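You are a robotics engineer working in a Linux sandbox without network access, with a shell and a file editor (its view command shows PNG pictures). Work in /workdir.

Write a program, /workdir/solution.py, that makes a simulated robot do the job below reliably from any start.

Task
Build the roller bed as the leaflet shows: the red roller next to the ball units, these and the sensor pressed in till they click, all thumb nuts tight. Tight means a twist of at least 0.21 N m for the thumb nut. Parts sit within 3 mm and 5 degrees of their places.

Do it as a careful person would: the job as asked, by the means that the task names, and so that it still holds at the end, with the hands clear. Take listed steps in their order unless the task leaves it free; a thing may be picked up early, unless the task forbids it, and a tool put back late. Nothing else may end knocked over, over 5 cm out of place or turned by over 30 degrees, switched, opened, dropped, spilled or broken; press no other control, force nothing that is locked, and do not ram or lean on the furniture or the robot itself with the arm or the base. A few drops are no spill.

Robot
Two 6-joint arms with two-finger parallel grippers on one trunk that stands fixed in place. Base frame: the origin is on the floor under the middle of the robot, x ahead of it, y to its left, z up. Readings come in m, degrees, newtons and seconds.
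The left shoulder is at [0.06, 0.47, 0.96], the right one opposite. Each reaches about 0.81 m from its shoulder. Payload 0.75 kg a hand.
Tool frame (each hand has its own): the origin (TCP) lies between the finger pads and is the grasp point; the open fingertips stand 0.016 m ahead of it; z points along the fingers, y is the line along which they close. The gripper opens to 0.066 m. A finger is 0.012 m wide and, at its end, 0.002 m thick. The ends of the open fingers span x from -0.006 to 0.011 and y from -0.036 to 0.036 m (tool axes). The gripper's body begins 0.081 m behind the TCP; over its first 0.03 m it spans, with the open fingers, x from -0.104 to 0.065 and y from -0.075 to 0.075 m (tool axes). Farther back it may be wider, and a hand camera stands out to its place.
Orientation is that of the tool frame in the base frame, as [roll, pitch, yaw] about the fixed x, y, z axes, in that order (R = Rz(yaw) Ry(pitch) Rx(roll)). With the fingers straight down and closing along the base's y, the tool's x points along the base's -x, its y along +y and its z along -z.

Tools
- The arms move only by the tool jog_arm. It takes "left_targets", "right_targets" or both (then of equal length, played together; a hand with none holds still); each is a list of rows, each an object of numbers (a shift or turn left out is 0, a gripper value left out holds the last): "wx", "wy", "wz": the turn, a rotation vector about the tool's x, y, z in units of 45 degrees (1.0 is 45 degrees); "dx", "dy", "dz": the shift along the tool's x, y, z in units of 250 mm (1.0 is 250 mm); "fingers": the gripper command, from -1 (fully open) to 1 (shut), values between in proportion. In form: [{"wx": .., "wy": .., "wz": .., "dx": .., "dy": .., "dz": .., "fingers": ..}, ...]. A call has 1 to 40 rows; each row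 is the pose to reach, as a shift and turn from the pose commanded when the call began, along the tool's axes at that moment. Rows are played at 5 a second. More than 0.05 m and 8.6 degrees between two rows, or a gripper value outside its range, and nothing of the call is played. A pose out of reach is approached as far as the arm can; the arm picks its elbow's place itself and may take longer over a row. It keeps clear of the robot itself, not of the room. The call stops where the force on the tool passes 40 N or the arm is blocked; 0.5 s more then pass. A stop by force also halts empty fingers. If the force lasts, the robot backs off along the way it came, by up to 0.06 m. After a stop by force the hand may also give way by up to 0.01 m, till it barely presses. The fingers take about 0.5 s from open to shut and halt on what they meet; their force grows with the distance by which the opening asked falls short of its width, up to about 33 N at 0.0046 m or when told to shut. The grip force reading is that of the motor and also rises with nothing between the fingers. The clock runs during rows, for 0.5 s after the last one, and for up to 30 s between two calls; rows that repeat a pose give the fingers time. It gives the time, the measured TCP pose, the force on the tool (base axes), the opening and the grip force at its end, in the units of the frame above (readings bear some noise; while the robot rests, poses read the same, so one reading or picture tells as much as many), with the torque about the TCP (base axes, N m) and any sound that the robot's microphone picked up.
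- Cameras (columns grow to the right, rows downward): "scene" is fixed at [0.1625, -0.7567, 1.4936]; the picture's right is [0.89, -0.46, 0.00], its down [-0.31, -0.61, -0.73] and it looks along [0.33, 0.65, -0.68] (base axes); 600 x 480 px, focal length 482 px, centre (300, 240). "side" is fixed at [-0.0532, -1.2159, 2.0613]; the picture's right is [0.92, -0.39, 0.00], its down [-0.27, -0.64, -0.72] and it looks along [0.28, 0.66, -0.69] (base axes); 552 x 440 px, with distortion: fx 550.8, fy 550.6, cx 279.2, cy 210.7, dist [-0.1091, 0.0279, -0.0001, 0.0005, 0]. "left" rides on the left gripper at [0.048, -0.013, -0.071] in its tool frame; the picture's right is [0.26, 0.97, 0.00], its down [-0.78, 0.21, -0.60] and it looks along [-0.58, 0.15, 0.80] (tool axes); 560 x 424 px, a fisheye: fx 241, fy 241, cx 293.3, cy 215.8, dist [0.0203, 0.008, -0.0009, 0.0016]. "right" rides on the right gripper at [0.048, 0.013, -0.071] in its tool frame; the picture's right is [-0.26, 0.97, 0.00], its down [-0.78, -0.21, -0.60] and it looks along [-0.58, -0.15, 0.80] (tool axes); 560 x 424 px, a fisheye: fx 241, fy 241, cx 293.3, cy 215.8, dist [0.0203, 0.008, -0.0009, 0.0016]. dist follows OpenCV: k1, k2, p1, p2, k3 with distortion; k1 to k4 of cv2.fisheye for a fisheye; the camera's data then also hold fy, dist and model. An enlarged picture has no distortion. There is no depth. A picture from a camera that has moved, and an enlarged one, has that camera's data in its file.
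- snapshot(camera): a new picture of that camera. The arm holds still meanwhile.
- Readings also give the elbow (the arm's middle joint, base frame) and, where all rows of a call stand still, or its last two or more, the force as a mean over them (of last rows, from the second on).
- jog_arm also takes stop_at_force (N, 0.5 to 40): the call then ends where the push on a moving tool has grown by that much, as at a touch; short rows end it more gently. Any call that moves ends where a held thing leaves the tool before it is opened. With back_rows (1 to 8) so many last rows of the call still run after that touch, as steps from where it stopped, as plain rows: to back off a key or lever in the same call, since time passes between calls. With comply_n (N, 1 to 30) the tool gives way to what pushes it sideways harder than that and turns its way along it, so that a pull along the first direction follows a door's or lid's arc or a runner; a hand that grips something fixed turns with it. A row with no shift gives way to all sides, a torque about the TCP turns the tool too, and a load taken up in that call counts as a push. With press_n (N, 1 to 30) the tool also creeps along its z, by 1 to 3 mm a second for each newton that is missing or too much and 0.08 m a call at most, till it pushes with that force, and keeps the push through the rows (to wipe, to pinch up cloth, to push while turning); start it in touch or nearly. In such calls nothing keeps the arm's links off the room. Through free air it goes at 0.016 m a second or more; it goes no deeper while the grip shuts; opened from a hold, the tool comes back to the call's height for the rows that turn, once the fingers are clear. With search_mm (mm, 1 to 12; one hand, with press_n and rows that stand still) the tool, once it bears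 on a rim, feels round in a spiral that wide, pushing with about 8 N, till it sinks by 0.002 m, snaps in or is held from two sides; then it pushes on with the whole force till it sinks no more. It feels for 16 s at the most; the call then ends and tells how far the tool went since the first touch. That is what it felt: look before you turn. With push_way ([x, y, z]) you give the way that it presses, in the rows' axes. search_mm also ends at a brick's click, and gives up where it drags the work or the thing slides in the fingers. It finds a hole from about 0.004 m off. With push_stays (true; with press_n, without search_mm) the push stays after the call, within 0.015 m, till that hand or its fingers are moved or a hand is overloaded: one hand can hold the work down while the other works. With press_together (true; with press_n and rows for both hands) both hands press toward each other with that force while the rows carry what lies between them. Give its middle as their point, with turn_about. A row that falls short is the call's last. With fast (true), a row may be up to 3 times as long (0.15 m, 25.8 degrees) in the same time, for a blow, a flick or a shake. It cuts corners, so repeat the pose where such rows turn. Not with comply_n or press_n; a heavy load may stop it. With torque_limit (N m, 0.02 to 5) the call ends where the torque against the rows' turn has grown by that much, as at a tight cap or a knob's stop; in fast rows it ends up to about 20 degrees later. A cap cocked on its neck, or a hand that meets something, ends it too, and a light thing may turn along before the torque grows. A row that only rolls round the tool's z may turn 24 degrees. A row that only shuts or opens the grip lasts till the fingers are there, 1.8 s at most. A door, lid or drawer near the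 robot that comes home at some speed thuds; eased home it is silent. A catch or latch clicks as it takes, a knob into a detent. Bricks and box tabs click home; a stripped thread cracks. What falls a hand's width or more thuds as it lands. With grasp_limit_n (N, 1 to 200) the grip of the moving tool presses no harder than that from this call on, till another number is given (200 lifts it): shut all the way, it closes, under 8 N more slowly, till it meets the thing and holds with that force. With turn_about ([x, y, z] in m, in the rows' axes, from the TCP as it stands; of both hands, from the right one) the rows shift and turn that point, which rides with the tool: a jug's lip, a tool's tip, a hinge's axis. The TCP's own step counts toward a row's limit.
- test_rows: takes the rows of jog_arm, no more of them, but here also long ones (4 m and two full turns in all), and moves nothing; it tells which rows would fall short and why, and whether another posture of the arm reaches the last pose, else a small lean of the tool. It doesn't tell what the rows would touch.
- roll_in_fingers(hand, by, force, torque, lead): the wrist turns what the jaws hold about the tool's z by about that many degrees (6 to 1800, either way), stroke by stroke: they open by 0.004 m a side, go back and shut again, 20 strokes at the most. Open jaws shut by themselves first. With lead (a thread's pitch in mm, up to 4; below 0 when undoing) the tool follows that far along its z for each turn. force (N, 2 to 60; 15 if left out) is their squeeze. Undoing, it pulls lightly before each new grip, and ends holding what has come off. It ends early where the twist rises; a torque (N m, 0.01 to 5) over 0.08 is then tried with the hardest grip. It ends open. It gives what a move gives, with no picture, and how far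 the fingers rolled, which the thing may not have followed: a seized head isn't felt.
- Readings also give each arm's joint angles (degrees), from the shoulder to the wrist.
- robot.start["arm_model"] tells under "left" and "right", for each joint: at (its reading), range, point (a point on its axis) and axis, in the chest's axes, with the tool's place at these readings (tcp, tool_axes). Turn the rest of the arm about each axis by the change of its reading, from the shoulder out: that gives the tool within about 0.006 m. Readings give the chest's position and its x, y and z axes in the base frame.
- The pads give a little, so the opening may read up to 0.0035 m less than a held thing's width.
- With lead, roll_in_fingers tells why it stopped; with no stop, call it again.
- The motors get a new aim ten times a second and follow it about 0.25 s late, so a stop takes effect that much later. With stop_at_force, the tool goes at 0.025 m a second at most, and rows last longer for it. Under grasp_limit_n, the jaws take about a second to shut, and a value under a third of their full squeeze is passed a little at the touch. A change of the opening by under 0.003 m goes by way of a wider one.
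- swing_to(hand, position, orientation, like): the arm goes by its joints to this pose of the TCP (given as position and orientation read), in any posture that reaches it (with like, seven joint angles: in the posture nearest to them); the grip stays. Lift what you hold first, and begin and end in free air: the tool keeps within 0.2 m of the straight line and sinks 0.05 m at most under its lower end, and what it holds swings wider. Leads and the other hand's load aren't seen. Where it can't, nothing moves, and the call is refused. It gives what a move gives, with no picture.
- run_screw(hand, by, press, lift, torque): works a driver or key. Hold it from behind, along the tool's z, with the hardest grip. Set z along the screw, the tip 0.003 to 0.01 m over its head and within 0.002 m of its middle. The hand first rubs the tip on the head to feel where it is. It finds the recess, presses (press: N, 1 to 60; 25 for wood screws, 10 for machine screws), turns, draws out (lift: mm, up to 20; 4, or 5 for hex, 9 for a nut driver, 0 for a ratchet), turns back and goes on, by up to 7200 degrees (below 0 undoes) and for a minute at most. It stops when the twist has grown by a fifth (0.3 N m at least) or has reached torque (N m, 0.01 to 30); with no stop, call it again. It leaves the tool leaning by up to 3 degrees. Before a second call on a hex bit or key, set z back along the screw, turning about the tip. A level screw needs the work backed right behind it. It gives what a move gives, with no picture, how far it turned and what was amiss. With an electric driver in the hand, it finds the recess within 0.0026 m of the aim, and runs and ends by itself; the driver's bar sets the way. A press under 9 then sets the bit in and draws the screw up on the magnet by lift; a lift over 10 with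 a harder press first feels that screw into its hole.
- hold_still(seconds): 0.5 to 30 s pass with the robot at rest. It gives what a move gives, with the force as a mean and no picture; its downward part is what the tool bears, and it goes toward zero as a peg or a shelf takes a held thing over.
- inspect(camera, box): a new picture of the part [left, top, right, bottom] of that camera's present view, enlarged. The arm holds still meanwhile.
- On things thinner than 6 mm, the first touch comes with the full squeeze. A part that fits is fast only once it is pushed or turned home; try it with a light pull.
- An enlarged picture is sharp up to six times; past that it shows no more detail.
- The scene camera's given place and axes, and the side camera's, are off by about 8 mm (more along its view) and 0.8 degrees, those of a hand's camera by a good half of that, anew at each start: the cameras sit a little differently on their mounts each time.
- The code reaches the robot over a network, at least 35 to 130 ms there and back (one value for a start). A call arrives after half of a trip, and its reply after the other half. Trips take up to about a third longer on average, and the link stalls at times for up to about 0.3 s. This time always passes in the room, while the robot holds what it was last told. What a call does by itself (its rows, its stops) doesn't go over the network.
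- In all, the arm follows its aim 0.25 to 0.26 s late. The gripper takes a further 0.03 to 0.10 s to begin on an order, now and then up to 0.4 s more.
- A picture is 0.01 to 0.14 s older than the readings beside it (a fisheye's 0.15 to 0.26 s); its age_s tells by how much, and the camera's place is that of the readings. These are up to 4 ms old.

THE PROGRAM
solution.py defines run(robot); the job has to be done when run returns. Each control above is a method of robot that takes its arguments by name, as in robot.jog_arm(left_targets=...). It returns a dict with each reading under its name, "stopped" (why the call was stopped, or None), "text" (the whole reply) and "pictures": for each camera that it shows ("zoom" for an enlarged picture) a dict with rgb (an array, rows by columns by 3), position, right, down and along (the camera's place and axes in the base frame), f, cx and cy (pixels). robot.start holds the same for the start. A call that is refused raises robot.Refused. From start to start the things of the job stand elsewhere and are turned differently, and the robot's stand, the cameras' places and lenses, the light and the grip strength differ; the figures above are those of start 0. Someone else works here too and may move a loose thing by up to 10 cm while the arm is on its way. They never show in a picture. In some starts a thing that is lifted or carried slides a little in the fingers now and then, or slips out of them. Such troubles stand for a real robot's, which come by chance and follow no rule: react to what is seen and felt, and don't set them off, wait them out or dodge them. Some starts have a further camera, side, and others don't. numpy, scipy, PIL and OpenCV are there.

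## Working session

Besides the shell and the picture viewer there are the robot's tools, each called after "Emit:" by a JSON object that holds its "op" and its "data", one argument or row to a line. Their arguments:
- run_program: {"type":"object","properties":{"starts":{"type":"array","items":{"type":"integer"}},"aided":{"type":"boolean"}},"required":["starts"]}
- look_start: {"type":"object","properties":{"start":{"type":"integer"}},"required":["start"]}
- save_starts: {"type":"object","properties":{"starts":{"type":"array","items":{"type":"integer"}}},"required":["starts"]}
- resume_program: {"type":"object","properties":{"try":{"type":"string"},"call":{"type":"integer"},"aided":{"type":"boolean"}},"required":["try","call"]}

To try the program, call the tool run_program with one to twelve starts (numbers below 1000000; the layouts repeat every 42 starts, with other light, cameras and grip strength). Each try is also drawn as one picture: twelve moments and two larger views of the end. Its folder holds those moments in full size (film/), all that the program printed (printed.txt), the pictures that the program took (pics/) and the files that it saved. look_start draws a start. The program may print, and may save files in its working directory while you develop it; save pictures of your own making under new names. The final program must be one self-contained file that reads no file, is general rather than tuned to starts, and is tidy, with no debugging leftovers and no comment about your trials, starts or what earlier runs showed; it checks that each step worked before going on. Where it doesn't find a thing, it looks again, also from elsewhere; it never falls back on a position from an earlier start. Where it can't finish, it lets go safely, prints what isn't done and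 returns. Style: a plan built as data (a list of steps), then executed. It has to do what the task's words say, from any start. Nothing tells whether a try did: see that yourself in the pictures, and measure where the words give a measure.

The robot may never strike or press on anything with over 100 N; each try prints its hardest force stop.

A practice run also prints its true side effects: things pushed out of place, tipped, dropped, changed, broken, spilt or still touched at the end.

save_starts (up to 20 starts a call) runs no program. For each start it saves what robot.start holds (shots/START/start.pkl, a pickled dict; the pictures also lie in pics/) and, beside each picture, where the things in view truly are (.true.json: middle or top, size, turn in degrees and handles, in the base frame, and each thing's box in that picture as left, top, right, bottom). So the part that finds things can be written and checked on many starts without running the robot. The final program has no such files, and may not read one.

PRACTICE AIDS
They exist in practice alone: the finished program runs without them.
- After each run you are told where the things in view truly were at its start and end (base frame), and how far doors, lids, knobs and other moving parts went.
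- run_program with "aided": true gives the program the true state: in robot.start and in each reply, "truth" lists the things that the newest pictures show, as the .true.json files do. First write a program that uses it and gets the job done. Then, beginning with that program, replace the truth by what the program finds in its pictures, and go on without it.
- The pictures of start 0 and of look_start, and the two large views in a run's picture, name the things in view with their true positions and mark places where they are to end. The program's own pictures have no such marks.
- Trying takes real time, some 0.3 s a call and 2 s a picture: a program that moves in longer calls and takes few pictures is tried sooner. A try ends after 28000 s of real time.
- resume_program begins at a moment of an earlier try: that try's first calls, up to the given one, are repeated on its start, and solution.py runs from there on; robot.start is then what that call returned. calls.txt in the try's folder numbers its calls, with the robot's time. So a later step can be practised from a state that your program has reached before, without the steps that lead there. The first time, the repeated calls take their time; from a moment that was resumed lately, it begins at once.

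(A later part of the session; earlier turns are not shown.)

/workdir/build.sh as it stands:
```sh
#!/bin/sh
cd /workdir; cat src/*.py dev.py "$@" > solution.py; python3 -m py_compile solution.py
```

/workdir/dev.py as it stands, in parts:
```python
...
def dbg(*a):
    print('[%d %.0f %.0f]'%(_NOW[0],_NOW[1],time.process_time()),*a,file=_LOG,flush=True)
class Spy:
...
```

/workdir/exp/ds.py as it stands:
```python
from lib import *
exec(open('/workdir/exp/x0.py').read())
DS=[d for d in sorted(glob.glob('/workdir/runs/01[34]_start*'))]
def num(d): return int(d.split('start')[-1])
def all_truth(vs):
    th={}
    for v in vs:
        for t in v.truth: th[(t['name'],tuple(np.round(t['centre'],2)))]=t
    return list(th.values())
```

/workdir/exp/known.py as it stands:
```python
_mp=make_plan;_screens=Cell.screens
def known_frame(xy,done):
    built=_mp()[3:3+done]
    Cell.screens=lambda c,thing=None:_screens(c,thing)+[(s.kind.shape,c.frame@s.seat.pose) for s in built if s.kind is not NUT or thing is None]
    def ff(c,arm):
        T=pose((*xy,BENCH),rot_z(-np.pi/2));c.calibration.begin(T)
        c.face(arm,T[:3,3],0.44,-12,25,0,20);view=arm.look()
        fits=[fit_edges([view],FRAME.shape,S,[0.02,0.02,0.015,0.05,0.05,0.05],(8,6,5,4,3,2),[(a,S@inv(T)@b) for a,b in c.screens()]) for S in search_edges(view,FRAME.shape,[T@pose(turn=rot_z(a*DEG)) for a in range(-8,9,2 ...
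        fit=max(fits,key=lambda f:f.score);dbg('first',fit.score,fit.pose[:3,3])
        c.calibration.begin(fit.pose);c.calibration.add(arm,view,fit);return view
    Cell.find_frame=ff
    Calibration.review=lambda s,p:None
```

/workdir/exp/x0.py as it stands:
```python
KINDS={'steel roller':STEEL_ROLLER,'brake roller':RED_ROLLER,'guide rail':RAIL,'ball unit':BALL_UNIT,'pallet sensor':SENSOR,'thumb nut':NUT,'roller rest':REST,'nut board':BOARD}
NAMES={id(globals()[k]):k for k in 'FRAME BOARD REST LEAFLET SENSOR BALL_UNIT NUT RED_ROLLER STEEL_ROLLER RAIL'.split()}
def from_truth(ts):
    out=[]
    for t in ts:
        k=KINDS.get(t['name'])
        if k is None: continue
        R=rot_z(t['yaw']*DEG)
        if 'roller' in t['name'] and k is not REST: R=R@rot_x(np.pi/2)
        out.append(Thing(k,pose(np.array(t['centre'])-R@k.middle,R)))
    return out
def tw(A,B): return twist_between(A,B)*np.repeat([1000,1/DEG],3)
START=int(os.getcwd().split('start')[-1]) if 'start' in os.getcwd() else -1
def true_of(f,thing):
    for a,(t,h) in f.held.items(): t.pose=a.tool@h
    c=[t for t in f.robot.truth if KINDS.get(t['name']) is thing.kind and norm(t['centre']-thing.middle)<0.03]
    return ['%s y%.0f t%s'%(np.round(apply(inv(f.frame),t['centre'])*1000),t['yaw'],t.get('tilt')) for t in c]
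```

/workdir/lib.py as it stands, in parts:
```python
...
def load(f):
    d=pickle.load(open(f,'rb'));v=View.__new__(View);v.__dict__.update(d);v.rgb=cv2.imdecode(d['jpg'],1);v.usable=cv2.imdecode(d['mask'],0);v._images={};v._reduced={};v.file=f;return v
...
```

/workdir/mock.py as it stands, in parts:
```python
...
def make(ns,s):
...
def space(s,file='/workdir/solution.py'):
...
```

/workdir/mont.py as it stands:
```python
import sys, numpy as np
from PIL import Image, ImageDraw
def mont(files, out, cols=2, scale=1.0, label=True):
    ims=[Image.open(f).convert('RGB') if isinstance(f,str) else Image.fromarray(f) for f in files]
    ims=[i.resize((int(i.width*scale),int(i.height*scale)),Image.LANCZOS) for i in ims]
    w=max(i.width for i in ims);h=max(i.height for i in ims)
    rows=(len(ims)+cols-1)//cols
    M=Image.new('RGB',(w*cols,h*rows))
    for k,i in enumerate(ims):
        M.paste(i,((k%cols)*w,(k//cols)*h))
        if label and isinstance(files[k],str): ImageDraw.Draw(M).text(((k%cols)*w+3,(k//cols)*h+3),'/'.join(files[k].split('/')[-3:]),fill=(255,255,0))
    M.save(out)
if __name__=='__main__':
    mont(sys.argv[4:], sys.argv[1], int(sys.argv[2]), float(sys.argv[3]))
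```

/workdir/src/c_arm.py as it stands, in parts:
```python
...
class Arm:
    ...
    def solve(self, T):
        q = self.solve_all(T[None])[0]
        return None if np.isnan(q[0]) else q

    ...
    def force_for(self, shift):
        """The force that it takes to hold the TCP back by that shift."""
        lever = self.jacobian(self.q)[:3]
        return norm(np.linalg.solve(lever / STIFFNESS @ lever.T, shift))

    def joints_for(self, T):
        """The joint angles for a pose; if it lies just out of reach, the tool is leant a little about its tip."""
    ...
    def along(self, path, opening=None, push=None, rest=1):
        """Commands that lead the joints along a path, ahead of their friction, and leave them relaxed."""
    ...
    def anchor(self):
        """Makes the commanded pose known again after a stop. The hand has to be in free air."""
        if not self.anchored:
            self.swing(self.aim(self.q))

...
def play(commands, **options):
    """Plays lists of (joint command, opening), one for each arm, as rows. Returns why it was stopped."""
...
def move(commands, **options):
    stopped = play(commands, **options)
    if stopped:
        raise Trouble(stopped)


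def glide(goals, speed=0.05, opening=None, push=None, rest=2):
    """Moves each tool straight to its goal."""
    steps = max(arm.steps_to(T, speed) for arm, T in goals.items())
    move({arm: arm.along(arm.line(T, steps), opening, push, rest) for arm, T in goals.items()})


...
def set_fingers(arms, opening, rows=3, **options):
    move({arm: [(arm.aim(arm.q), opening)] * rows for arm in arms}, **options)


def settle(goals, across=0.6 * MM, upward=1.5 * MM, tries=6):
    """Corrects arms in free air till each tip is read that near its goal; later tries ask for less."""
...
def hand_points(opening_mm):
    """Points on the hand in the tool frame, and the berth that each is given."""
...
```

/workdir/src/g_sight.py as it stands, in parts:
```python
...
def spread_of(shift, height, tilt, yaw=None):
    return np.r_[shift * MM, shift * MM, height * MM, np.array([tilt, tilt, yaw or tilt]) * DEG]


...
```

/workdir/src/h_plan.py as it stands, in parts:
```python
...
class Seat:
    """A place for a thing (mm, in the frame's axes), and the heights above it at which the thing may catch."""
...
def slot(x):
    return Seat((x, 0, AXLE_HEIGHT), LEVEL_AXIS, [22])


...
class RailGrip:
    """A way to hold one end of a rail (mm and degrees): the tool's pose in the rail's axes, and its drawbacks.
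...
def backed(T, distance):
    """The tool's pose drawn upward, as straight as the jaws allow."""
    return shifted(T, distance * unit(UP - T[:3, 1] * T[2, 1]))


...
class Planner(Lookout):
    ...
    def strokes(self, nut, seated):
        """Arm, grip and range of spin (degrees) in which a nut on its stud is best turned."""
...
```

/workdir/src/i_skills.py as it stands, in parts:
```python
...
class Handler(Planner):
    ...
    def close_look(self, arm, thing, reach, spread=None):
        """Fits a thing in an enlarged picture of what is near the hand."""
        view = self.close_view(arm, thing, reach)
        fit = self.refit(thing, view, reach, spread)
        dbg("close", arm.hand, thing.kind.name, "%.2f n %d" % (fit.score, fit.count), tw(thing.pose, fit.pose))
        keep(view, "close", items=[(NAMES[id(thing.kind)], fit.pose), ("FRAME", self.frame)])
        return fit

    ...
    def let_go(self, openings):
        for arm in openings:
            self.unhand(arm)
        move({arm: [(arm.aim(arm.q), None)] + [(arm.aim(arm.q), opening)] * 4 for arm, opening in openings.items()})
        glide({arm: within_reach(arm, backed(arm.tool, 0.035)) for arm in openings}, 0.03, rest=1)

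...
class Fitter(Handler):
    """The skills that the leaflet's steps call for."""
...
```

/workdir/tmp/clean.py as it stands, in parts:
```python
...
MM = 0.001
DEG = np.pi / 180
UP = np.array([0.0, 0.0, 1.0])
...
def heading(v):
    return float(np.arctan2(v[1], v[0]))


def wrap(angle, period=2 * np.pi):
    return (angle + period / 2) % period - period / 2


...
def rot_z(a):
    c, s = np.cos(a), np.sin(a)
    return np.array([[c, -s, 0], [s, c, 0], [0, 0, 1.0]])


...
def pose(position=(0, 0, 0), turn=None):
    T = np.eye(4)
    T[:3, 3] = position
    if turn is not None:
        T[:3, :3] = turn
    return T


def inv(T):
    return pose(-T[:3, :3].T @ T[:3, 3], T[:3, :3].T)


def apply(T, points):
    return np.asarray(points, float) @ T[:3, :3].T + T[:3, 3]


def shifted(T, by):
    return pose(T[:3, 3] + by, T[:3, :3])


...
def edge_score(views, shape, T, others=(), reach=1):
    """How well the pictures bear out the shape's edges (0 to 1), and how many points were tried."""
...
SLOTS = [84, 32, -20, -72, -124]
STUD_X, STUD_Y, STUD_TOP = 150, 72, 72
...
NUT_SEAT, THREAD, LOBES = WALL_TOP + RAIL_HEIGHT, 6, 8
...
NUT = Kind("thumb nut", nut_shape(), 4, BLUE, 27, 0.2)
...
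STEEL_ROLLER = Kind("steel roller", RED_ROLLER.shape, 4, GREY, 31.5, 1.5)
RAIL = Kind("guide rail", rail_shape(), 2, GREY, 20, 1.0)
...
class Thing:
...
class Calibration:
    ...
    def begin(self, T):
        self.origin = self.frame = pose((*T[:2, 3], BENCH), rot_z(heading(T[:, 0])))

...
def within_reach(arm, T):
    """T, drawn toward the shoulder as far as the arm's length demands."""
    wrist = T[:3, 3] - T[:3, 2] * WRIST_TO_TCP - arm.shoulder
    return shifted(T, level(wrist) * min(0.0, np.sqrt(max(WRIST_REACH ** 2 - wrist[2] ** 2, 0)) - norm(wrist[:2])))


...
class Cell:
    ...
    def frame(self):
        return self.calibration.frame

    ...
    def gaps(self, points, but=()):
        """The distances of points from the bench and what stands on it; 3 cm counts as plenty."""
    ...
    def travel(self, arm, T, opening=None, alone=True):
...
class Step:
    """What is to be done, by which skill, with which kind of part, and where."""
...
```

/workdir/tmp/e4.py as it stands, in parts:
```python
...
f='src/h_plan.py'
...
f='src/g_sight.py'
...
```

```bash
cd /workdir && cat > exp/tq.py <<'EOF'
def probe(f):
    for end,side in ((-1,1),(1,1),(1,-1)):
        seat=Seat((end*STUD_X,side*STUD_Y,NUT_SEAT));nut=Thing(NUT,f.frame@seat.pose);f.things.append(nut)
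        arm,grip,last,first=f.strokes(nut,nut.pose)
        tool=lambda spin: pose(nut.pose[:3,3],rot_z(spin*DEG))@grip
        op=NUT.width+12*MM;mid=min(first,last+135)
        f.travel(arm,backed(tool(mid),0.03),op)
        def look():
            fit=f.close_look(arm,nut,3*MM,spread_of(2,3,2,20));nut.pose=pose(fit.pose[:3,3],rot_z(heading(fit.pose[:,0])));return heading(fit.pose[:,0])/DEG
        look();glide({arm:tool(mid)},0.03);ph=look();dbg('TQ',true_of(f,nut))
        for k in range(10):
            settle({arm:tool(mid)},0.6*MM)
            set_fingers([arm],0.0,4)
            r=play({arm:arm.along([arm.joints_for(tool(s)) for s in np.arange(mid,last,-2.5)],0.0)},torque_limit=0.6)
            set_fingers([arm],op);arm.anchor();look();dbg('TQ',mid-last,r,true_of(f,nut))
            now=(mid+last)/2+wrap(heading((arm.tool@inv(grip))[:,0])/DEG-(mid+last)/2,360)
            move({arm:arm.along([arm.joints_for(tool(s)) for s in np.linspace(now,mid,12)],op,rest=2)},fast=True)
        f.let_go({arm:op})
def make_plan(): return [Step('cal',Fitter.calibrate),Step('probe',probe)]
ATTEMPTS=1
known_frame((0.475,0.02),14)
EOF
./build.sh exp/x0.py exp/known.py exp/tq.py
```

```text
(no output)
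```

Emit:
{"op": "resume_program", "data": {
  "try": "023_start23",
  "call": 1063,
  "aided": true
}}

```text
start 23: the program ran to its end; ended at 2882 s after 322 calls; force stops 0; side effects: none; picture: runs/031_start23/film.png
truly, at the start (base frame, m): steel roller middle [0.327, 0.416, 0.756], turned -82.0 degrees; steel roller middle [0.52, 0.434, 0.761], turned -88.0 degrees; steel roller middle [0.524, 0.334, 0.761], turned -88.0 degrees; steel roller middle [0.511, 0.228, 0.756], turned 106.0 degrees; brake roller middle [0.522, 0.384, 0.761], turned -88.0 degrees; guide rail middle [0.28, -0.018, 0.747], turned 86.0 degrees; guide rail middle [0.335, 0.02, 0.747], turned -90.0 degrees; ball unit middle [0.539, -0.271, 0.76], turned -82.0 degrees; ball unit middle [0.556, -0.39, 0.76], turned -82.0 degrees; pallet sensor middle [0.548, -0.33, 0.758], turned -82.0 degrees; thumb nut middle [0.365, -0.142, 0.749], turned -110.0 degrees; thumb nut middle [0.332, -0.284, 0.749], turned -130.0 degrees; thumb nut middle [0.298, -0.35, 0.749], turned 105.0 degrees; thumb nut middle [0.552, -0.449, 0.754], turned -145.0 degrees; nut board middle [0.513, -0.335, 0.748], turned -82.0 degrees; roller rest middle [0.522, 0.384, 0.745], turned -88.0 degrees
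truly, at the end (base frame, m): steel roller middle [0.476, 0.144, 0.778], turned -90.0 degrees; steel roller middle [0.474, 0.092, 0.778], turned -90.0 degrees; steel roller middle [0.476, 0.04, 0.778], turned -90.0 degrees; steel roller middle [0.474, -0.012, 0.778], turned -90.0 degrees; brake roller middle [0.475, -0.064, 0.778], turned 90.0 degrees; guide rail middle [0.547, 0.02, 0.792], turned 90.0 degrees; guide rail middle [0.403, 0.02, 0.792], turned -90.0 degrees; ball unit middle [0.511, -0.12, 0.779], turned -81.0 degrees; ball unit middle [0.439, -0.12, 0.779], turned -66.0 degrees; pallet sensor middle [0.475, -0.12, 0.777], turned -59.0 degrees; thumb nut middle [0.403, -0.13, 0.807], turned 80.0 degrees; thumb nut middle [0.547, 0.17, 0.807], turned -130.0 degrees; thumb nut middle [0.403, 0.17, 0.807], turned -101.0 degrees; thumb nut middle [0.547, -0.13, 0.807], turned 156.0 degrees; roller rest middle [0.522, 0.384, 0.745], turned -88.0 degrees; nut board middle [0.513, -0.335, 0.748], turned -82.0 degrees
The roller bed is built.
```

```bash
cd /workdir; grep -E "TQ|SOUND|TROUBLE|strokes" runs/031_start23/log.txt | sed -E 's/^\[[0-9 ]*\] //; s/ +/ /g' | cut -c1-150
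```

```text
strokes left 1.6 slant 10 (225.0, 427.5)
TQ ['[-144. 73. 66.] y-111 t0']
TQ 135.0 None ['[-144. 73. 66.] y-114 t0']
TQ 135.0 None ['[-144. 73. 66.] y-116 t0']
TQ 135.0 None ['[-144. 73. 66.] y-118 t0']
TQ 135.0 stopped in row 39 (left hand): the held thing left the tool; the commanded pose is now the measured one ['[-144. 73. 66.] y-120 t0']
TQ 135.0 None ['[-144. 73. 66.] y-122 t0']
TQ 135.0 None ['[-144. 73. 66.] y-124 t0']
TQ 135.0 None ['[-144. 73. 66.] y-125 t0']
TQ 135.0 None ['[-144. 73. 66.] y-127 t0']
TQ 135.0 None ['[-144. 73. 66.] y-129 t0']
TQ 135.0 None ['[-144. 73. 66.] y-130 t0']
strokes right 2.2 slant 15 (337.5, 450.0)
TQ ['[156. 70. 66.] y172 t0']
TQ 112.5 None ['[156. 70. 66.] y170 t0']
TQ 112.5 None ['[156. 70. 66.] y169 t0']
TQ 112.5 None ['[156. 70. 66.] y167 t0']
TQ 112.5 None ['[156. 70. 66.] y165 t0']
TQ 112.5 None ['[156. 70. 66.] y163 t0']
TQ 112.5 None ['[156. 70. 66.] y161 t0']
TQ 112.5 None ['[156. 70. 66.] y160 t0']
TQ 112.5 None ['[156. 70. 66.] y158 t0']
TQ 112.5 None ['[156. 70. 66.] y157 t0']
TQ 112.5 None ['[156. 70. 66.] y156 t0']
strokes right 1.4 slant 0 (300.0, 502.5)
TQ ['[154. -74. 66.] y109 t0']
TQ 135.0 None ['[154. -74. 66.] y96 t0']
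TQ 135.0 None ['[154. -74. 66.] y93 t0']
TQ 135.0 None ['[154. -74. 66.] y91 t0']
TQ 135.0 None ['[154. -74. 66.] y89 t0']
TQ 135.0 None ['[154. -74. 66.] y87 t0']
TQ 135.0 None ['[154. -74. 66.] y86 t0']
TQ 135.0 stopped in row 9 (right hand): the held thing left the tool; the commanded pose is now the measured one ['[154. -74. 66.] y84 t0']
TQ 135.0 None ['[154. -74. 66.] y83 t0']
TQ 135.0 None ['[154. -74. 66.] y81 t0']
TQ 135.0 None ['[154. -74. 66.] y80 t0']
```

```bash
cd /workdir && ./build.sh exp/x0.py && cat lib.py | head -30 && sed -n 1,200p mock.py | cut -c1-190
```

```text
import glob,pickle,json,sys,time,os
import numpy as np
np.set_printoptions(precision=2,suppress=True,linewidth=200)
for _f in sorted(glob.glob('/workdir/src/*.py')): exec(compile(open(_f).read(),_f,'exec'))
exec(compile(open('/workdir/exp/fm.py').read(),'fm','exec'))
from mont import mont
def dbg(*a): pass
def keep(*a,**k): pass
def truth(s):
    th={}
    for f in glob.glob(f'/workdir/shots/{s}/pics/*.true.json'):
        for t in json.load(open(f))['things']: th[(t['name'],tuple(t['centre']))]=t
    return list(th.values())
def load(f):
    d=pickle.load(open(f,'rb'));v=View.__new__(View);v.__dict__.update(d);v.rgb=cv2.imdecode(d['jpg'],1);v.usable=cv2.imdecode(d['mask'],0);v._images={};v._reduced={};v.file=f;return v
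def views(pat): return [load(f) for f in sorted(glob.glob(pat))]
def tw(A,B): return twist_between(A,B)*np.repeat([1000,1/DEG],3)
"""kinematic stand-in for the robot, to catch plain coding errors before a real try"""
import pickle,sys,os,numpy as np,json,glob
from scipy.spatial.transform import Rotation
def make(ns,s):
    class R:
        class Refused(Exception): pass
        def __init__(r):
            r.start=pickle.load(open(f'/workdir/shots/{s%42}/start.pkl','rb'));r.t=0;r.n=0;r.pics=0
            th={}
            for f in glob.glob(f'/workdir/shots/{s%42}/pics/*.true.json'):
                for t in json.load(open(f))['things']: th[(t['name'],tuple(t['centre']))]=t
            r.start['truth']=list(th.values());r.a={h:ns['Arm'](r,h) for h in('left','right')}
        def reply(r):
            d=dict(stopped=None,text='',time=r.t);r.n+=1
            for h,a in r.a.items():
                q=a.solve(a.command)
                if q is None: print('MOCK: command out of reach',h);q=a.read
                else: q=q+ns['SAG']*a.weight_torques(q)
                a.read=q;T=a.forward(q)
                d.update({h+'_position':T[:3,3].tolist(),h+'_orientation':Rotation.from_matrix(T[:3,:3]).as_euler('xyz',degrees=True).tolist(),h+'_joint angles':np.insert(np.degrees(q)*a.sig
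            return d
        def jog_arm(r,**k):
            for h,a in r.a.items():
                rows=k.get(h+'_targets')
                if not rows: continue
                M=np.array([[0]*6]+[[w[x] for x in('dx','dy','dz','wx','wy','wz')] for w in rows])*np.repeat([.25,np.pi/4],3);D=np.diff(M,axis=0);f=3 if k.get('fast') else 1
                assert len(rows)<=40 and np.linalg.norm(D[:,:3],axis=1).max()<=.05*f and np.linalg.norm(D[:,3:],axis=1).max()<=np.radians(8.6*f)
                a.command=a.command@ns['nudged'](np.eye(4),M[-1]);n=len(rows)
                for w in rows:
                    if 'fingers' in w: a.opening=max(ns['WIDTH'][0],(1-w['fingers'])/2*.066)
            r.t+=.6+.2*n;d=r.reply()
            if ns.get('SNAP'): d['text']='a snap'
            if 'torque_limit' in k:
                r.strokes=getattr(r,'strokes',0)+1
                if r.strokes%6>2 or k['torque_limit']>.2: d['stopped']='the torque rose'
            return d
        def swing_to(r,hand,position,orientation,like=None):
            r.a[hand].command=ns['pose'](position,Rotation.from_euler('xyz',orientation,degrees=True).as_matrix());r.t+=2;return r.reply()
        def hold_still(r,seconds): r.t+=seconds;return r.reply()
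        def roll_in_fingers(r,**k): return r.reply()
        def snapshot(r,camera): r.pics+=1;return dict(stopped=None,text='',pictures={camera:r.start['pictures'][camera]})
        def inspect(r,camera,box): r.pics+=1;return dict(stopped=None,text='',pictures={'zoom':r.start['pictures'][camera]})
    return R()
def space(s,file='/workdir/solution.py'):
    d=f'/workdir/tmp/mock_start{s}';os.makedirs(d,exist_ok=True);os.chdir(d)
    ns={'__name__':'sol'};exec(compile(open(file).read(),file,'exec'),ns)
    W=pickle.load(open('/workdir/exp/worlds/%s.pkl'%(s%42 if s<42000 else 's%d'%s),'rb'));F=W['frame'];F=ns['pose']((*F[:2,3],.74),ns['rot_z'](ns['heading'](F[:,0])))
    ns['fit_edges']=lambda views,shape,guess,*a,**k: ns['Fit'](F if shape is ns['FRAME'].shape else guess,np.eye(6)*1e6,0.8,600)
    ns['keep']=lambda *a,**k:None;ns['search_edges']=lambda v,sh,poses,*a,**k:list(poses);ns['MOCK_FRAME']=F
    ns['WIDTH']=[0.02];ns['likeness']=lambda *a:1.0;ns['shown']=lambda *a:1.0;L=ns['Lookout'];Fi=ns['Fitter'];ns['Spy'].__getattr__
    def match(view,kind,poses,*a):
        f=ns['Fit'](poses[0],np.eye(6)*1e6,0.8,600);f.edges=f.colours=f.credit=.8;return f
    ns['match']=match
    def survey(c,near=None):
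        if len(c.things)<6: c.things=[t for t in c.things if t.kind in(ns['BACKDROP'],ns['DECK'])]+[ns['Thing'](ns[k],T) for k,T in W['things']]
    L.survey=survey;L.seek=lambda c,t:None;L.find_leaflet=lambda c:None;old=Fi.close_look
    def close_look(c,arm,thing,*a): ns['WIDTH'][0]=thing.kind.width;return old(c,arm,thing,*a)
    Fi.close_look=close_look;op=Fi.press
    def press(c,*a): ns['SNAP']=1;op(c,*a);ns['SNAP']=0
    Fi.press=press;L.recognise=lambda c,thing,sight,view,reach:match(view,thing.kind,[thing.pose])
    return ns
if __name__=='__main__':
    for s in map(int,sys.argv[1:]):
        ns=space(s);r=make(ns,s);ns['run'](r);print(s,'ok time %.0f calls %d pics %d'%(r.t,r.n,r.pics))
```

```bash
cd /workdir && cat > exp/eg.py <<'EOF'
import mock,numpy as np
ns=mock.space(10);globals().update({k:v for k,v in ns.items() if not k.startswith('__')})
r=mock.make(ns,10);f=Fitter(Spy(r));f.calibration.begin(ns['MOCK_FRAME'])
for x in SLOTS: t=Thing(STEEL_ROLLER,f.frame@slot(x).pose);f.things.append(t)
goal=f.frame@pose((0,.072,.045));arm=f.left
for cant,x,lean,flip in ((35,156,15,0),(30,156,15,0),(43,156,15,0),(35,160,15,0)):
  g=RailGrip(1,x,lean,flip,cant=cant);print('cant',cant,x)
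  for h,op in ((13,24),(8,24),(4,24),(0,24),(4,39),(0,39)):
    T=shifted(goal@g.pose,h*MM*UP)
    for back in ((0,) if op<30 else (0,.012,.024,.035)):
        B=backed(T,back);W=within_reach(arm,B)
        P,b=hand_points(op);gp=f.gaps(apply(W,P));k=gp.argmin()
        q=arm.solve(W);arm.read=q
        print(h,op,back,'gap %.1f'%(gp[k]/MM),'own',P[k]/MM,'at',apply(inv(f.frame)@W,P[k])/MM,'pull',(W-B)[:3,3]/MM,'q',(q/DEG).round(),'F/mm %.1f'%arm.force_for(T[:3,1]*MM))
EOF
./py exp/eg.py | cut -c1-200 | head -28; grep -h -E "\] (down|shut)" runs/028_start3{36,37,46,54,63}/log.txt runs/027*/log.txt | grep -E "\] \[.*\] \[.*\] \[|, " | sed -E 's/ +/ /g' | cut -c1-130
```

```text
cant 35 156
13 24 0 gap 5.0 own [ -1.1 -12.1  16. ] at [-150.36   64.3    55.33] pull [0. 0. 0.] q [-36.  63.  40.  10.  40.  54.] F/mm 2.7
8 24 0 gap 2.2 own [  8.7 -13.9  16. ] at [-159.83   64.28   47.22] pull [0. 0. 0.] q [-36.  64.  40.  10.  39.  54.] F/mm 2.7
4 24 0 gap -1.8 own [  8.7 -13.9  16. ] at [-159.83   64.28   43.22] pull [0. 0. 0.] q [-36.  64.  40.  10.  39.  54.] F/mm 2.7
0 24 0 gap -4.7 own [  8.7 -12.1  16. ] at [-159.83   65.75   40.25] pull [0. 0. 0.] q [-36.  65.  40.  10.  39.  53.] F/mm 2.7
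4 39 0 gap 1.4 own [  8.7 -19.6  16. ] at [-159.83   59.61   39.95] pull [0. 0. 0.] q [-36.  64.  40.  10.  39.  54.] F/mm 2.7
4 39 0.012 gap 8.8 own [-2.19 19.9  13.  ] at [-150.09   81.81   77.12] pull [0. 0. 0.] q [-37.  61.  44.  11.  38.  53.] F/mm 2.6
4 39 0.024 gap 12.0 own [ 3.8 19.6 16. ] at [-155.09   77.23   83.13] pull [0. 0. 0.] q [-37.  59.  47.  11.  38.  52.] F/mm 2.4
4 39 0.035 gap 20.3 own [ 3.8 19.6 16. ] at [-155.09   70.92   92.14] pull [0. 0. 0.] q [-38.  56.  50.  12.  37.  51.] F/mm 2.3
0 39 0 gap 1.4 own [  8.7 -19.6  16. ] at [-159.83   59.61   35.95] pull [0. 0. 0.] q [-36.  65.  40.  10.  39.  53.] F/mm 2.7
0 39 0.012 gap 6.8 own [-3.27 20.2  10.  ] at [-149.82   80.23   75.89] pull [0. 0. 0.] q [-37.  62.  44.  11.  38.  52.] F/mm 2.6
0 39 0.024 gap 8.4 own [-1.1 19.6 16. ] at [-150.36   76.5    80.17] pull [0. 0. 0.] q [-37.  59.  47.  11.  37.  52.] F/mm 2.4
0 39 0.035 gap 16.3 own [ 3.8 19.6 16. ] at [-155.09   70.92   88.14] pull [0. 0. 0.] q [-38.  57.  50.  12.  37.  51.] F/mm 2.3
cant 30 156
13 24 0 gap 6.2 own [-3.27 12.7  10.  ] at [-150.77   80.49   74.03] pull [-1.37  0.98  0.  ] q [-36.  67.  30.   5.  50.  57.] F/mm 2.9
8 24 0 gap 3.0 own [  8.7 -13.9  16. ] at [-160.69   62.04   48.02] pull [-1.23  0.88  0.  ] q [-36.  68.  30.   5.  49.  57.] F/mm 2.9
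4 24 0 gap -1.0 own [  8.7 -13.9  16. ] at [-160.63   62.12   44.02] pull [-1.15  0.82  0.  ] q [-36.  68.  30.   5.  49.  57.] F/mm 3.0
0 24 0 gap -2.7 own [  8.7 -12.1  16. ] at [-160.59   63.74   40.92] pull [-1.09  0.78  0.  ] q [-36.  69.  30.   5.  49.  57.] F/mm 3.0
4 39 0 gap 3.8 own [  8.7 -19.6  16. ] at [-160.63   57.19   41.17] pull [-1.15  0.82  0.  ] q [-36.  68.  30.   5.  49.  57.] F/mm 3.0
4 39 0.012 gap 10.0 own [-2.19 19.9  13.  ] at [-150.09   83.7    76.27] pull [0. 0. 0.] q [-36.  66.  33.   5.  48.  57.] F/mm 2.8
4 39 0.024 gap 12.5 own [ 3.8 19.6 16. ] at [-155.09   79.66   82.66] pull [0. 0. 0.] q [-36.  63.  37.   5.  47.  56.] F/mm 2.7
4 39 0.035 gap 20.4 own [ 3.8 19.6 16. ] at [-155.09   74.16   92.18] pull [0. 0. 0.] q [-37.  60.  40.   6.  47.  56.] F/mm 2.6
0 39 0 gap 3.8 own [  8.7 -19.6  16. ] at [-160.59   57.25   37.17] pull [-1.09  0.78  0.  ] q [-36.  69.  30.   5.  49.  57.] F/mm 3.0
0 39 0.012 gap 8.3 own [-3.27 20.2  10.  ] at [-149.82   82.37   75.17] pull [0. 0. 0.] q [-36.  66.  33.   5.  48.  57.] F/mm 2.8
0 39 0.024 gap 8.9 own [-1.1 19.6 16. ] at [-150.36   79.03   79.76] pull [0. 0. 0.] q [-36.  63.  37.   5.  47.  56.] F/mm 2.7
0 39 0.035 gap 16.4 own [ 3.8 19.6 16. ] at [-155.09   74.16   88.18] pull [0. 0. 0.] q [-37.  60.  40.   6.  46.  56.] F/mm 2.6
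cant 43 156
13 24 0 gap 3.7 own [ -1.1 -12.1  16. ] at [-150.36   65.59   54.2 ] pull [0. 0. 0.] q [-38.  59.  51.  24.  27.  42.] F/mm 2.3
[388 812 194] shut [21.9, 20.400000000000002]
[420 864 195] down [-0.53 -1.16 -0.61] [-0.94 0.29 -1.18] [-3.1 2.1 2.6] [ 4.3 -0.5 2.3]
[451 952 226] shut [19.5, 19.2]
[483 993 227] down [-0.83 -0.35 -0.9 ] [ 0.03 0.28 -0.49] [ 4. -1.3 5.8] [-1.7 -1. -1. ]
[357 686 123] shut [22.0, 20.6]
[385 733 125] down [-1.13 -0.54 -1.41] [-0.88 1.32 0.12] [-15.6 5. 1.2] [ 9.7 2. -0.9]
[402 781 132] shut [19.599999999999998, 19.2]
[436 833 134] down [-0.81 -0.19 -0.25] [-0.02 1.1 -0.02] [ 6.5 -2.8 2.1] [-7. -8. -1.8]
[420 907 231] shut [19.4, 19.0]
[441 951 233] shut [23.5, 20.0]
[472 992 234] down [-0.58 0.42 -4.27] [-0.89 0.54 -0.55] [0.5 0.6 5. ] [-12.4 -2.8 0.7]
[548 1213 383] shut [23.7, 20.299999999999997]
[340 707 178] shut [19.4, 19.0]
[364 758 181] shut [21.8, 21.8]
[395 798 182] down [-0.35 -0.08 -1.65] [-0.12 0.84 -1.25] [4.1 0.1 0.1] [-11.4 -4.5 0.2]
[431 904 232] shut [19.4, 19.0]
[458 938 233] down [-0.25 -0.42 -1.47] [-0.44 0.29 -0.57] [ 2.6 -1.7 0.6] [5.7 4.4 0.6]
[376 787 163] shut [20.7, 19.599999999999998]
[399 842 169] shut [23.7, 22.2]
[421 898 179] shut [23.3, 24.099999999999998]
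[462 958 180] down [-0.9 0.48 -8.14] [-1.39 3.77 -1.52] [0.4 0.8 6.3] [-9.3 -1.4 1.7]
[480 997 183] shut [19.599999999999998, 19.2]
[505 1029 184] down [-0.01 -0.23 -1.1 ] [ 0.47 0.9 -0.11] [-9.9 6.2 0.3] [-6.2 -2.6 -1. ]
[91 1081 43] shut [20.299999999999997, 19.4]
[111 1130 50] shut [23.599999999999998, 21.9]
[134 1196 68] shut [23.2, 22.2]
[167 1240 69] down [-0.56 0.48 -8.19] [-1.43 1.74 -1.02] [-8.8 6.7 8.3] [-2.3 0.2 2.5]
[189 1283 72] shut [19.4, 19.2]
[227 1340 74] down [-0.17 -0.04 -0.64] [0.34 0.2 0.1 ] [ 5.5 -3.4 0.7] [-0.6 0.5 -1.3]
```

```bash
cd /workdir && for p in "study guide" "stock guide" "close [a-z]* guide"; do echo "$p"; grep -h "$p" runs/02[0-8]_*/log.txt | sed -E 's/.*guide rail //' | awk '{print substr($1,1,3)}' | sort | uniq -c | tr '\n' ' '; echo; done; grep -E "(study|stock) guide rail 0\.[0-7]" runs/02[0-8]_*/log.txt | sed -E 's/ +/ /g; s/runs.//; s/.log.txt//' | grep -E "study|stock guide rail 0.[0-5]" | cut -c1-110 | head -50; awk '/STEP put on the near/{f=1} f' runs/028_start362/log.txt | sed -E 's/ +/ /g' | cut -c1-150 | grep -v -E "rail grip|sight|seated. (steel|red)" | head -40
```

```text
study guide
      1 0.4       4 0.5      22 0.6      11 0.7      16 0.8      43 0.9      32 1.0 
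stock guide
      7 0.3       8 0.4       1 0.5       4 0.6      70 0.7 
close [a-z]* guide
      3 0.2       1 0.3       1 0.4       6 0.5       3 0.6       3 0.8     149 0.9      15 1.0 
020_start262:[470 907 174] stock guide rail 0.46 [ 645.11 -103.82 792. ] 1.0
020_start267:[353 704 130] study guide rail 0.78 1.00 1.00 [0.6 0.51 1.03] [-0.01 -0. 1. ]
025_start111:[559 1228 481] stock guide rail 0.49 [690.14 -93.82 791. ] 1.0
025_start111:[639 1455 669] stock guide rail 0.35 [540.79 -78.58 791. ] 1.0
025_start111:[659 1506 675] study guide rail 0.60 1.00 0.97 [-12.48 -2.26 -3.73] [-0. -0. 1.]
025_start111:[661 1513 679] study guide rail 0.68 1.00 1.00 [ 2.71 -3.74 -1.84] [-0.02 -0. 1. ]
025_start111:[664 1521 684] study guide rail 0.61 1.00 0.95 [2.44 3.88 1.88] [-0.02 0. 1. ]
025_start111:[666 1528 688] study guide rail 0.67 1.00 1.00 [ 1.81 -0.15 -3.1 ] [-0.02 -0. 1. ]
025_start111:[669 1536 692] study guide rail 0.62 1.00 0.96 [-13.96 0.49 -7.54] [-0.01 -0. 1. ]
025_start111:[671 1543 697] study guide rail 0.69 1.00 1.00 [-0.17 -0.95 -0.1 ] [-0.09 0.02 1. ]
025_start111:[674 1551 701] study guide rail 0.60 1.00 0.94 [0.99 3.98 2.03] [-0.02 0. 1. ]
025_start111:[676 1558 705] study guide rail 0.67 1.00 1.00 [ 0.11 0.78 -3.19] [-0.02 -0. 1. ]
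025_start111:[679 1567 711] study guide rail 0.62 1.00 0.90 [0.74 2.16 4.54] [ 0.01 -0.09 1. ]
025_start111:[681 1574 716] study guide rail 0.53 1.00 0.90 [-8.58 13.25 5.61] [-0.02 -0.06 1. ]
025_start111:[737 1750 910] stock guide rail 0.38 [543.21 -83.49 791. ] 1.0
025_start111:[757 1802 916] study guide rail 0.77 1.00 1.00 [ 6.71 -13.98 4.07] [-0.01 0. 1. ]
025_start111:[760 1810 921] study guide rail 0.62 1.00 0.87 [-5.65 14.96 4.47] [-0.02 0. 1. ]
025_start111:[762 1817 925] study guide rail 0.66 1.00 0.99 [-6.28 11.89 0.42] [-0.02 0. 1. ]
025_start69:[526 1045 278] stock guide rail 0.48 [684.78 -85.91 791. ] 1.0
025_start69:[592 1253 471] stock guide rail 0.36 [542.35 -84.66 807.42] 1.0
025_start69:[618 1316 481] study guide rail 0.56 1.00 1.00 [ 8.11 -4.02 -18.28] [-0.01 -0. 1. ]
025_start69:[620 1323 486] study guide rail 0.63 1.00 1.00 [ 6.83 -8.87 -23.12] [-0.02 -0. 1. ]
025_start69:[623 1331 491] study guide rail 0.60 1.00 1.00 [ 5.37 6.44 -2.88] [-0.02 0. 1. ]
025_start69:[625 1338 495] study guide rail 0.67 1.00 0.99 [ 5.26 2.03 -9.55] [-0.02 -0. 1. ]
025_start69:[628 1347 500] study guide rail 0.59 1.00 0.97 [0.27 5.96 6. ] [-0.02 0. 1. ]
025_start69:[630 1354 503] study guide rail 0.65 1.00 1.00 [-1.47 -0.12 -0.18] [-0.03 -0. 1. ]
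025_start69:[681 1526 687] stock guide rail 0.47 [681.31 -31.3 791. ] 1.0
025_start69:[834 1976 1085] stock guide rail 0.42 [540.96 -96.41 807.8 ] 1.0
025_start69:[854 2029 1091] study guide rail 0.76 1.00 1.00 [ 7.95 10.38 -9.84] [-0.01 0. 1. ]
025_start69:[857 2035 1095] study guide rail 0.77 1.00 1.00 [ 0.89 -5.96 3.45] [-0. 0.02 1. ]
028_start338:[398 822 152] study guide rail 0.74 1.00 1.00 [0.42 0.78 0.34] [-0.01 0. 1. ]
028_start339:[412 790 194] study guide rail 0.72 1.00 0.99 [-1.21 -0.1 1.45] [-0.01 -0. 1. ]
028_start341:[364 726 131] study guide rail 0.73 1.00 1.00 [0.61 0.56 0.06] [-0. -0. 1.]
028_start346:[716 1638 696] stock guide rail 0.44 [ 500.9 -133. 792. ] 1.0
028_start346:[718 1673 699] study guide rail 0.45 1.00 0.99 [-7.63 -1.1 3.67] [-0.01 0. 1. ]
028_start346:[720 1679 703] study guide rail 0.54 1.00 0.99 [-9.47 6.9 1.87] [-0.02 0. 1. ]
028_start346:[722 1688 707] study guide rail 0.66 1.00 1.00 [-2.73 -6.73 6.05] [-0. 0. 1.]
028_start346:[830 2034 1055] stock guide rail 0.36 [493.99 -87.36 803.67] 1.0
028_start346:[832 2069 1058] study guide rail 0.65 1.00 0.99 [-6.29 6.4 4.81] [0.01 0. 1. ]
028_start346:[881 2226 1249] stock guide rail 0.45 [ 498.38 -119.04 792. ] 1.0
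028_start346:[898 2275 1254] study guide rail 0.76 1.00 1.00 [ 0.06 13.55 6.23] [0. 0.01 1. ]
028_start346:[1005 2620 1668] stock guide rail 0.35 [ 492.47 -151.37 805.2 ] 1.0
028_start346:[1007 2654 1671] study guide rail 0.64 1.00 1.00 [-0.38 11.07 3.55] [0.01 0. 1. ]
028_start346:[1056 2822 1883] stock guide rail 0.46 [498.95 -93.25 791. ] 1.0
028_start346:[1073 2871 1889] study guide rail 0.63 1.00 1.00 [-8.02 4.72 4.11] [-0.02 0. 1. ]
028_start346:[1179 3219 2276] stock guide rail 0.35 [ 492.57 -151.46 805.21] 1.0
028_start346:[1181 3255 2280] study guide rail 0.68 1.00 0.99 [ 3.97 13.82 0.68] [-0.01 0. 1. ]
028_start346:[1230 3425 2440] stock guide rail 0.35 [ 498.87 -133.88 791. ] 1.0
028_start346:[1247 3473 2444] study guide rail 0.65 1.00 1.00 [-4.39 2.71 6.35] [0.01 0. 1. ]
028_start362:[352 748 204] study guide rail 0.69 1.00 1.00 [-0.65 -0.47 -0.32] [-0.01 0. 1. ]
[430 898 234] STEP put on the near guide rail
[432 902 234] study guide rail 0.70 1.00 1.00 [0.01 0.26 0.66] [-0. -0. 1.]
[433 902 254] stopovers [inf inf inf inf inf] [ 0. 12.94 6.39 6.35 6.73] -0.07200000000000001
[433 902 275] slide [ 274.57 -186.17] [ 50. -135.]
[436 942 275] close left guide rail 0.98 n 149 [-0.3 0.1 1.11 -0.41 -0.21 -0.06]
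[440 949 275] at grip [-0.26 0.19 0.02]
[441 950 275] shut [20.2]
[448 973 277] study guide rail 0.72 1.00 0.99 [-15.77 -19.62 -2.56] [-0.03 0. 1. ]
[449 973 278] stopovers [3.63] [0.] -0.07200000000000001
[452 985 278] close left guide rail 0.21 n 143 [-0.08 -1.61 0.32 0.16 -0.5 0.16]
[452 985 278] TROUBLE the guide rail is not under the hand
[457 998 310] stock guide rail 0.59 [ 273.36 -148.53 747. ] 1.0
[457 998 310] STEP put on the near guide rail
[459 1031 313] study guide rail 0.71 1.00 0.98 [ 0.01 -16.99 3.09] [-0.01 0.06 1. ]
[460 1031 313] stopovers [2.88] [0.] -0.07200000000000001
[463 1042 313] close left guide rail 0.97 n 142 [ 1.02 -0.6 -5.73 1.63 0.13 0.52]
[464 1042 314] close right guide rail 0.96 n 143 [ 1.63 -0.62 -8.9 3.75 -1.95 0.77]
[464 1042 314] TROUBLE the guide rail is not under the hand
[469 1055 341] stock guide rail 0.64 [ 273.43 -166.9 747. ] 1.0
[469 1055 341] STEP put on the near guide rail
[471 1087 342] study guide rail 0.98 1.00 1.00 [-0.09 -0.08 0.11] [0.02 0. 1. ]
[472 1087 342] stopovers [3.93] [0.] -0.07200000000000001
[475 1096 342] close left guide rail 0.98 n 146 [-0.5 0.5 0.58 -0.26 -0.44 -0.04]
[476 1096 342] close right guide rail 0.98 n 132 [ 0.18 -0.3 -0.3 -0.04 -0.54 -0.01]
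[481 1104 342] at grip [ 0.04 0.65 -0.97] [-0.02 -0.47 0.42]
[482 1106 342] shut [19.3, 19.099999999999998]
[485 1109 343] in hand left guide rail 0.97 n 139 [ 0.06 -0.12 2.05 -0.9 -0.38 0.08]
[486 1109 343] in hand right guide rail 0.97 n 115 [ 0.06 -0.1 -0.44 -0.32 -0.65 -0.02]
[491 1116 343] in hand left guide rail 0.94 n 140 [ 0.2 0.05 -1.36 0.48 -0.17 0.08]
[493 1116 343] in hand right guide rail 0.91 n 114 [-0. 0.02 0.21 0.02 -0.22 -0. ]
[501 1128 343] hover [ 0.05 -0.36 -0.59] [-0.16 -0.34 0.84] []
[502 1130 343] lowered [ -0.68 -1.29 -19.06] [ -0.35 -0.56 -17.53] [-1.4 1.2 -1.4] [ 2.1 1.4 -2.2]
[505 1134 343] hover [-0.71 0.13 -0.84] [0.32 1.14 0.3 ] []
[506 1137 343] lowered [ 0.34 -0.11 -5.06] [ 0.54 0.83 -5.08] [ 0.8 1. -2.4] [ 0.2 -0.9 -1.6]
[507 1138 343] down [-0.33 -0.87 -0.78] [ 0.55 0.17 -1.17] [-2.1 3.4 -1.2] [-1.2 -0.8 2.9]
[513 1150 344] seated? guide rail 0.94 [ 0.01 -0.76 1.68] 0.6
[513 1150 344] STEP tighten the far left thumb nut
[515 1153 345] study thumb nut 0.97 0.93 1.00 [ 1.58 2.05 -2.92] [-0.01 -0. 1. ]
[516 1153 347] leg thumb nut right 45 cost 1.7+1.9 then 0.0 [-150. 72. 65.] [0. 0. 1.]
[518 1164 347] close right thumb nut 0.92 n 105 [ 0.29 0.14 -1.26 0.09 -0.17 -0.2 ]
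```

```bash
cd /workdir && cat > exp/re.py <<'EOF'
from lib import *
ENDS=copy.copy(RAIL.shape);k=(np.abs(ENDS.points[:,0])>0.14)&(np.abs(ENDS.tangents[:,0])<0.8);ENDS.points,ENDS.tangents=ENDS.points[k],ENDS.tangents[k]
print(k.sum())
for d in sorted(glob.glob('runs/02[03578]_*')):
    out=[]
    for f in sorted(glob.glob(d+'/v/*_study.pkl')+glob.glob(d+'/v/*_seated.pkl')):
        p=pickle.load(open(f,'rb'))
        if p['items'][0][0]!='RAIL': continue
        v=load(f);T=v.items[0][1]
        s,n=edge_score([v],ENDS,T);a,_=edge_score([v],RAIL.shape,T)
        out.append('%s%d:%.2f/%.2f/%d'%('S'*('seated' in f),v.call,a,s,n))
    print(d[5:].replace('_start',':'),' '.join(out))
EOF
./py exp/re.py
```

```text
Traceback (most recent call last):
  File "/workdir/exp/re.py", line 1, in <module>
    from lib import *
  File "/workdir/lib.py", line 1, in <module>
    import glob,pickle,json,sys,time,os
  File "/workdir/exp/re.py", line 2, in <module>
    ENDS=copy.copy(RAIL.shape);k=(np.abs(ENDS.points[:,0])>0.14)&(np.abs(ENDS.tangents[:,0])<0.8);ENDS.points,ENDS.tangents=ENDS.points[k],ENDS.tangents[k]
NameError: name 'copy' is not defined
```

```bash
cd /workdir && mv exp/re.py exp/rend.py && rm -rf exp/__pycache__; ./py exp/rend.py | sed 's/0\././g' | cut -c1-330
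```

```text
48
020:253 372:.82/.95/17 S423:.92/.86/30 426:.99/.93/19 S484:.94/.89/34
020:257 359:.84/.94/17 S402:.92/.95/21 404:.98/1.00/17 S447:.93/.82/35
020:262 390:1.00/1.00/33 411:1.00/1.00/31 487:.89/.84/32 S507:.91/.80/30 509:1.00/1.00/29 S550:.95/.85/34
020:263 301:.93/1.00/33 S357:.90/.86/29 359:1.00/1.00/24 S403:.93/.83/35
020:266 488:.93/1.00/17 501:.96/1.00/17 S551:.86/.95/19 553:1.00/1.00/18 570:1.00/.99/18 S609:.95/.93/18 S612:.95/.82/36
020:267 353:.78/.95/20 S398:.90/.94/18 S401:.85/.85/36 403:.82/.94/17 S445:.94/.85/30
020:268 314:.96/1.00/22 S355:.89/.89/18 S358:.84/.82/36 361:.91/.97/33 S403:.92/.89/39
020:270 380:.98/1.00/17 394:.98/.94/17 S441:.85/.94/20 443:1.00/1.00/18 S486:.91/.83/31
023:20 380:.94/1.00/32 S442:.91/.94/18 445:.97/1.00/17 S482:.93/.87/38 S485:.96/.74/40 S488:.96/.85/36
023:21 352:.87/1.00/32 S396:.90/.79/28 398:.93/1.00/32 407:.94/1.00/32 429:.95/1.00/32 438:.91/1.00/32 447:.94/1.00/32 456:.93/1.00/32 478:.92/1.00/32 487:.91/1.00/33 496:.93/1.00/32 505:.94/1.00/32
023:22 487:.81/.97/31 S537:.92/.94/18 539:1.00/.98/17 S581:.95/.93/18
023:23 320:1.00/1.00/32 S365:.93/.76/29 367:.85/.98/32 S409:.94/.80/38
023:24 445:1.00/1.00/27 S490:.91/.91/19 S493:.94/.80/40 495:.95/1.00/16 S528:.94/.95/19
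023:25 379:.99/1.00/20 S438:.95/.91/23 440:.99/1.00/26 S501:.95/.84/35
023:26 312:.85/.94/17 316:1.00/1.00/32 S358:.92/.85/34 360:.83/.94/17 374:.97/.97/32 S424:.94/.83/39
023:27 
023:28 368:.92/1.00/17 S414:.80/.91/20 416:.98/.94/17 S459:.93/.85/26
023:29 331:.96/.94/18 S387:.92/.94/18 389:.98/.98/18 S449:.93/.86/35
025:111 448:1.00/1.00/17 499:1.00/1.00/18 576:.93/.64/39 659:.60/.30/18 661:.67/.42/32 664:.60/.56/18 666:.66/.42/33 669:.62/.33/18 671:.68/.39/32 674:.59/.51/18 676:.66/.49/32 679:.60/.48/18 681:.45/.29/35 757:.76/.50/40 760:.61/.50/18 762:.66/.40/35
025:63 380:.92/1.00/32 S429:.92/.76/29 S432:.93/.80/40 S435:.86/.78/36 437:.97/1.00/32 S489:.92/.85/35
025:69 472:.94/.98/21 492:.99/1.00/21 543:.89/.24/20 615:.82/.50/18 618:.56/.63/28 620:.63/.36/35 623:.60/.66/18 625:.66/.45/36 628:.60/.51/18 630:.65/.33/35 698:.85/.13/31 774:.93/.62/39 854:.76/.42/40 857:.76/.27/40
027:69 83:.95/.99/21 103:1.00/.95/19 123:1.00/1.00/23 S173:.86/.89/19 S176:.88/.79/39 178:1.00/1.00/18 S233:.94/.82/28
028:336 376:.87/.94/18 S426:.93/.93/18 428:.95/.95/17 439:.95/.95/17 S489:.94/.90/20
028:337 347:.82/.97/33 S391:.90/.83/35 394:1.00/1.00/34 S442:.92/.83/34
028:338 346:.84/.97/33 S396:.92/.74/27 398:.73/.96/28 S442:.93/.78/34
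028:339 367:1.00/1.00/22 S410:.84/.88/18 412:.71/.95/19 S453:.95/1.00/19 S456:.95/.79/36
028:341 364:.72/.94/17 S410:.86/.94/18 412:.88/.94/17 S453:.93/.83/27
028:346 408:.99/1.00/17 432:1.00/1.00/32 538:.98/.99/17 718:.46/.18/34 720:.54/.24/35 722:.66/.24/40 832:.64/.43/19 898:.76/.38/40 1007:.63/.10/22 1073:.62/.42/36 1181:.68/.21/40 1247:.65/.12/28
028:347 336:1.00/1.00/17 S408:.95/.94/18 410:1.00/1.00/17 S477:.93/.85/31
028:351 321:.81/1.00/32 S362:.91/.94/18 364:.91/.94/17 S404:.94/.88/35
028:352 345:1.00/1.00/16 S388:.85/.81/26 391:.91/1.00/33 S448:.95/1.00/26
028:354 328:1.00/1.00/17 352:1.00/1.00/32 S401:.81/.88/32 403:1.00/1.00/19 419:1.00/1.00/18 S464:.93/.86/35
028:362 352:.69/.94/17 356:1.00/1.00/32 S427:.83/.64/31 S430:.95/.77/40 432:.69/.94/17 448:.72/.00/29 459:.71/1.00/33 471:.98/.86/40 S513:.93/.90/39
028:363 366:1.00/1.00/17 388:1.00/1.00/33 411:.94/.57/35 S468:.80/.94/19 470:1.00/1.00/18 S511:.96/.96/18
```

```bash
cd /workdir && cat exp/sv.py | cut -c1-200; cat exp/fm.py | head -5 | cut -c1-150
```

```text
"""cells for the surveys of full runs"""
exec(open('exp/ds.py').read());import lib,re
def cell2(d,lo=0,hi=80):
    c=Lookout.__new__(Lookout);c.held={};c.sought_in_vain=[];c.upset=False
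    vs=[load(f) for f in sorted(glob.glob(d+'/v/*tile*')) if lo<=pickle.load(open(f,'rb'))['call']<=hi];c.calibration=type('C',(),dict(frame=vs[0].frame))
    p=[np.array(l.split('[')[-1].split(']')[0].split(),float) for l in open(d+'/log.txt') if '] leaflet' in l][-1]
    f='exp/worlds/%d.pkl'%(num(d)%42);T=pose(p)
    if os.path.exists(f):
        W=pickle.load(open(f,'rb'));T=vs[0].frame@inv(W['frame'])@dict(W['things'])['LEAFLET'];c.note=(p,T[:3,3])
    c.leaflet=Thing(LEAFLET,T);c.things=[c.leaflet];return c,vs
G0=dict(sx=150,sy=72,wx=170,wi=61,wo=83,wz=45,s0=84,pitch=52,sw=4.5,ch=1.7,chz=1.8,sz=34,hx=140,hy=36,hr=9.2,sr=6.1,bz=34,bx0=112,bx1=168,by=61,px0=-1
def frame_shape_g(g=G0):
    g=type('G',(),g); s=Shape(5)
    s.box((g.px0,g.px1),(-g.py,g.py),(0,g.pz)); s.rectangle((g.px0,g.px1),(-g.py,g.py),g.pz)
    s.box((g.bx0,g.bx1),(-g.by,g.by),(g.pz,g.bz))
```

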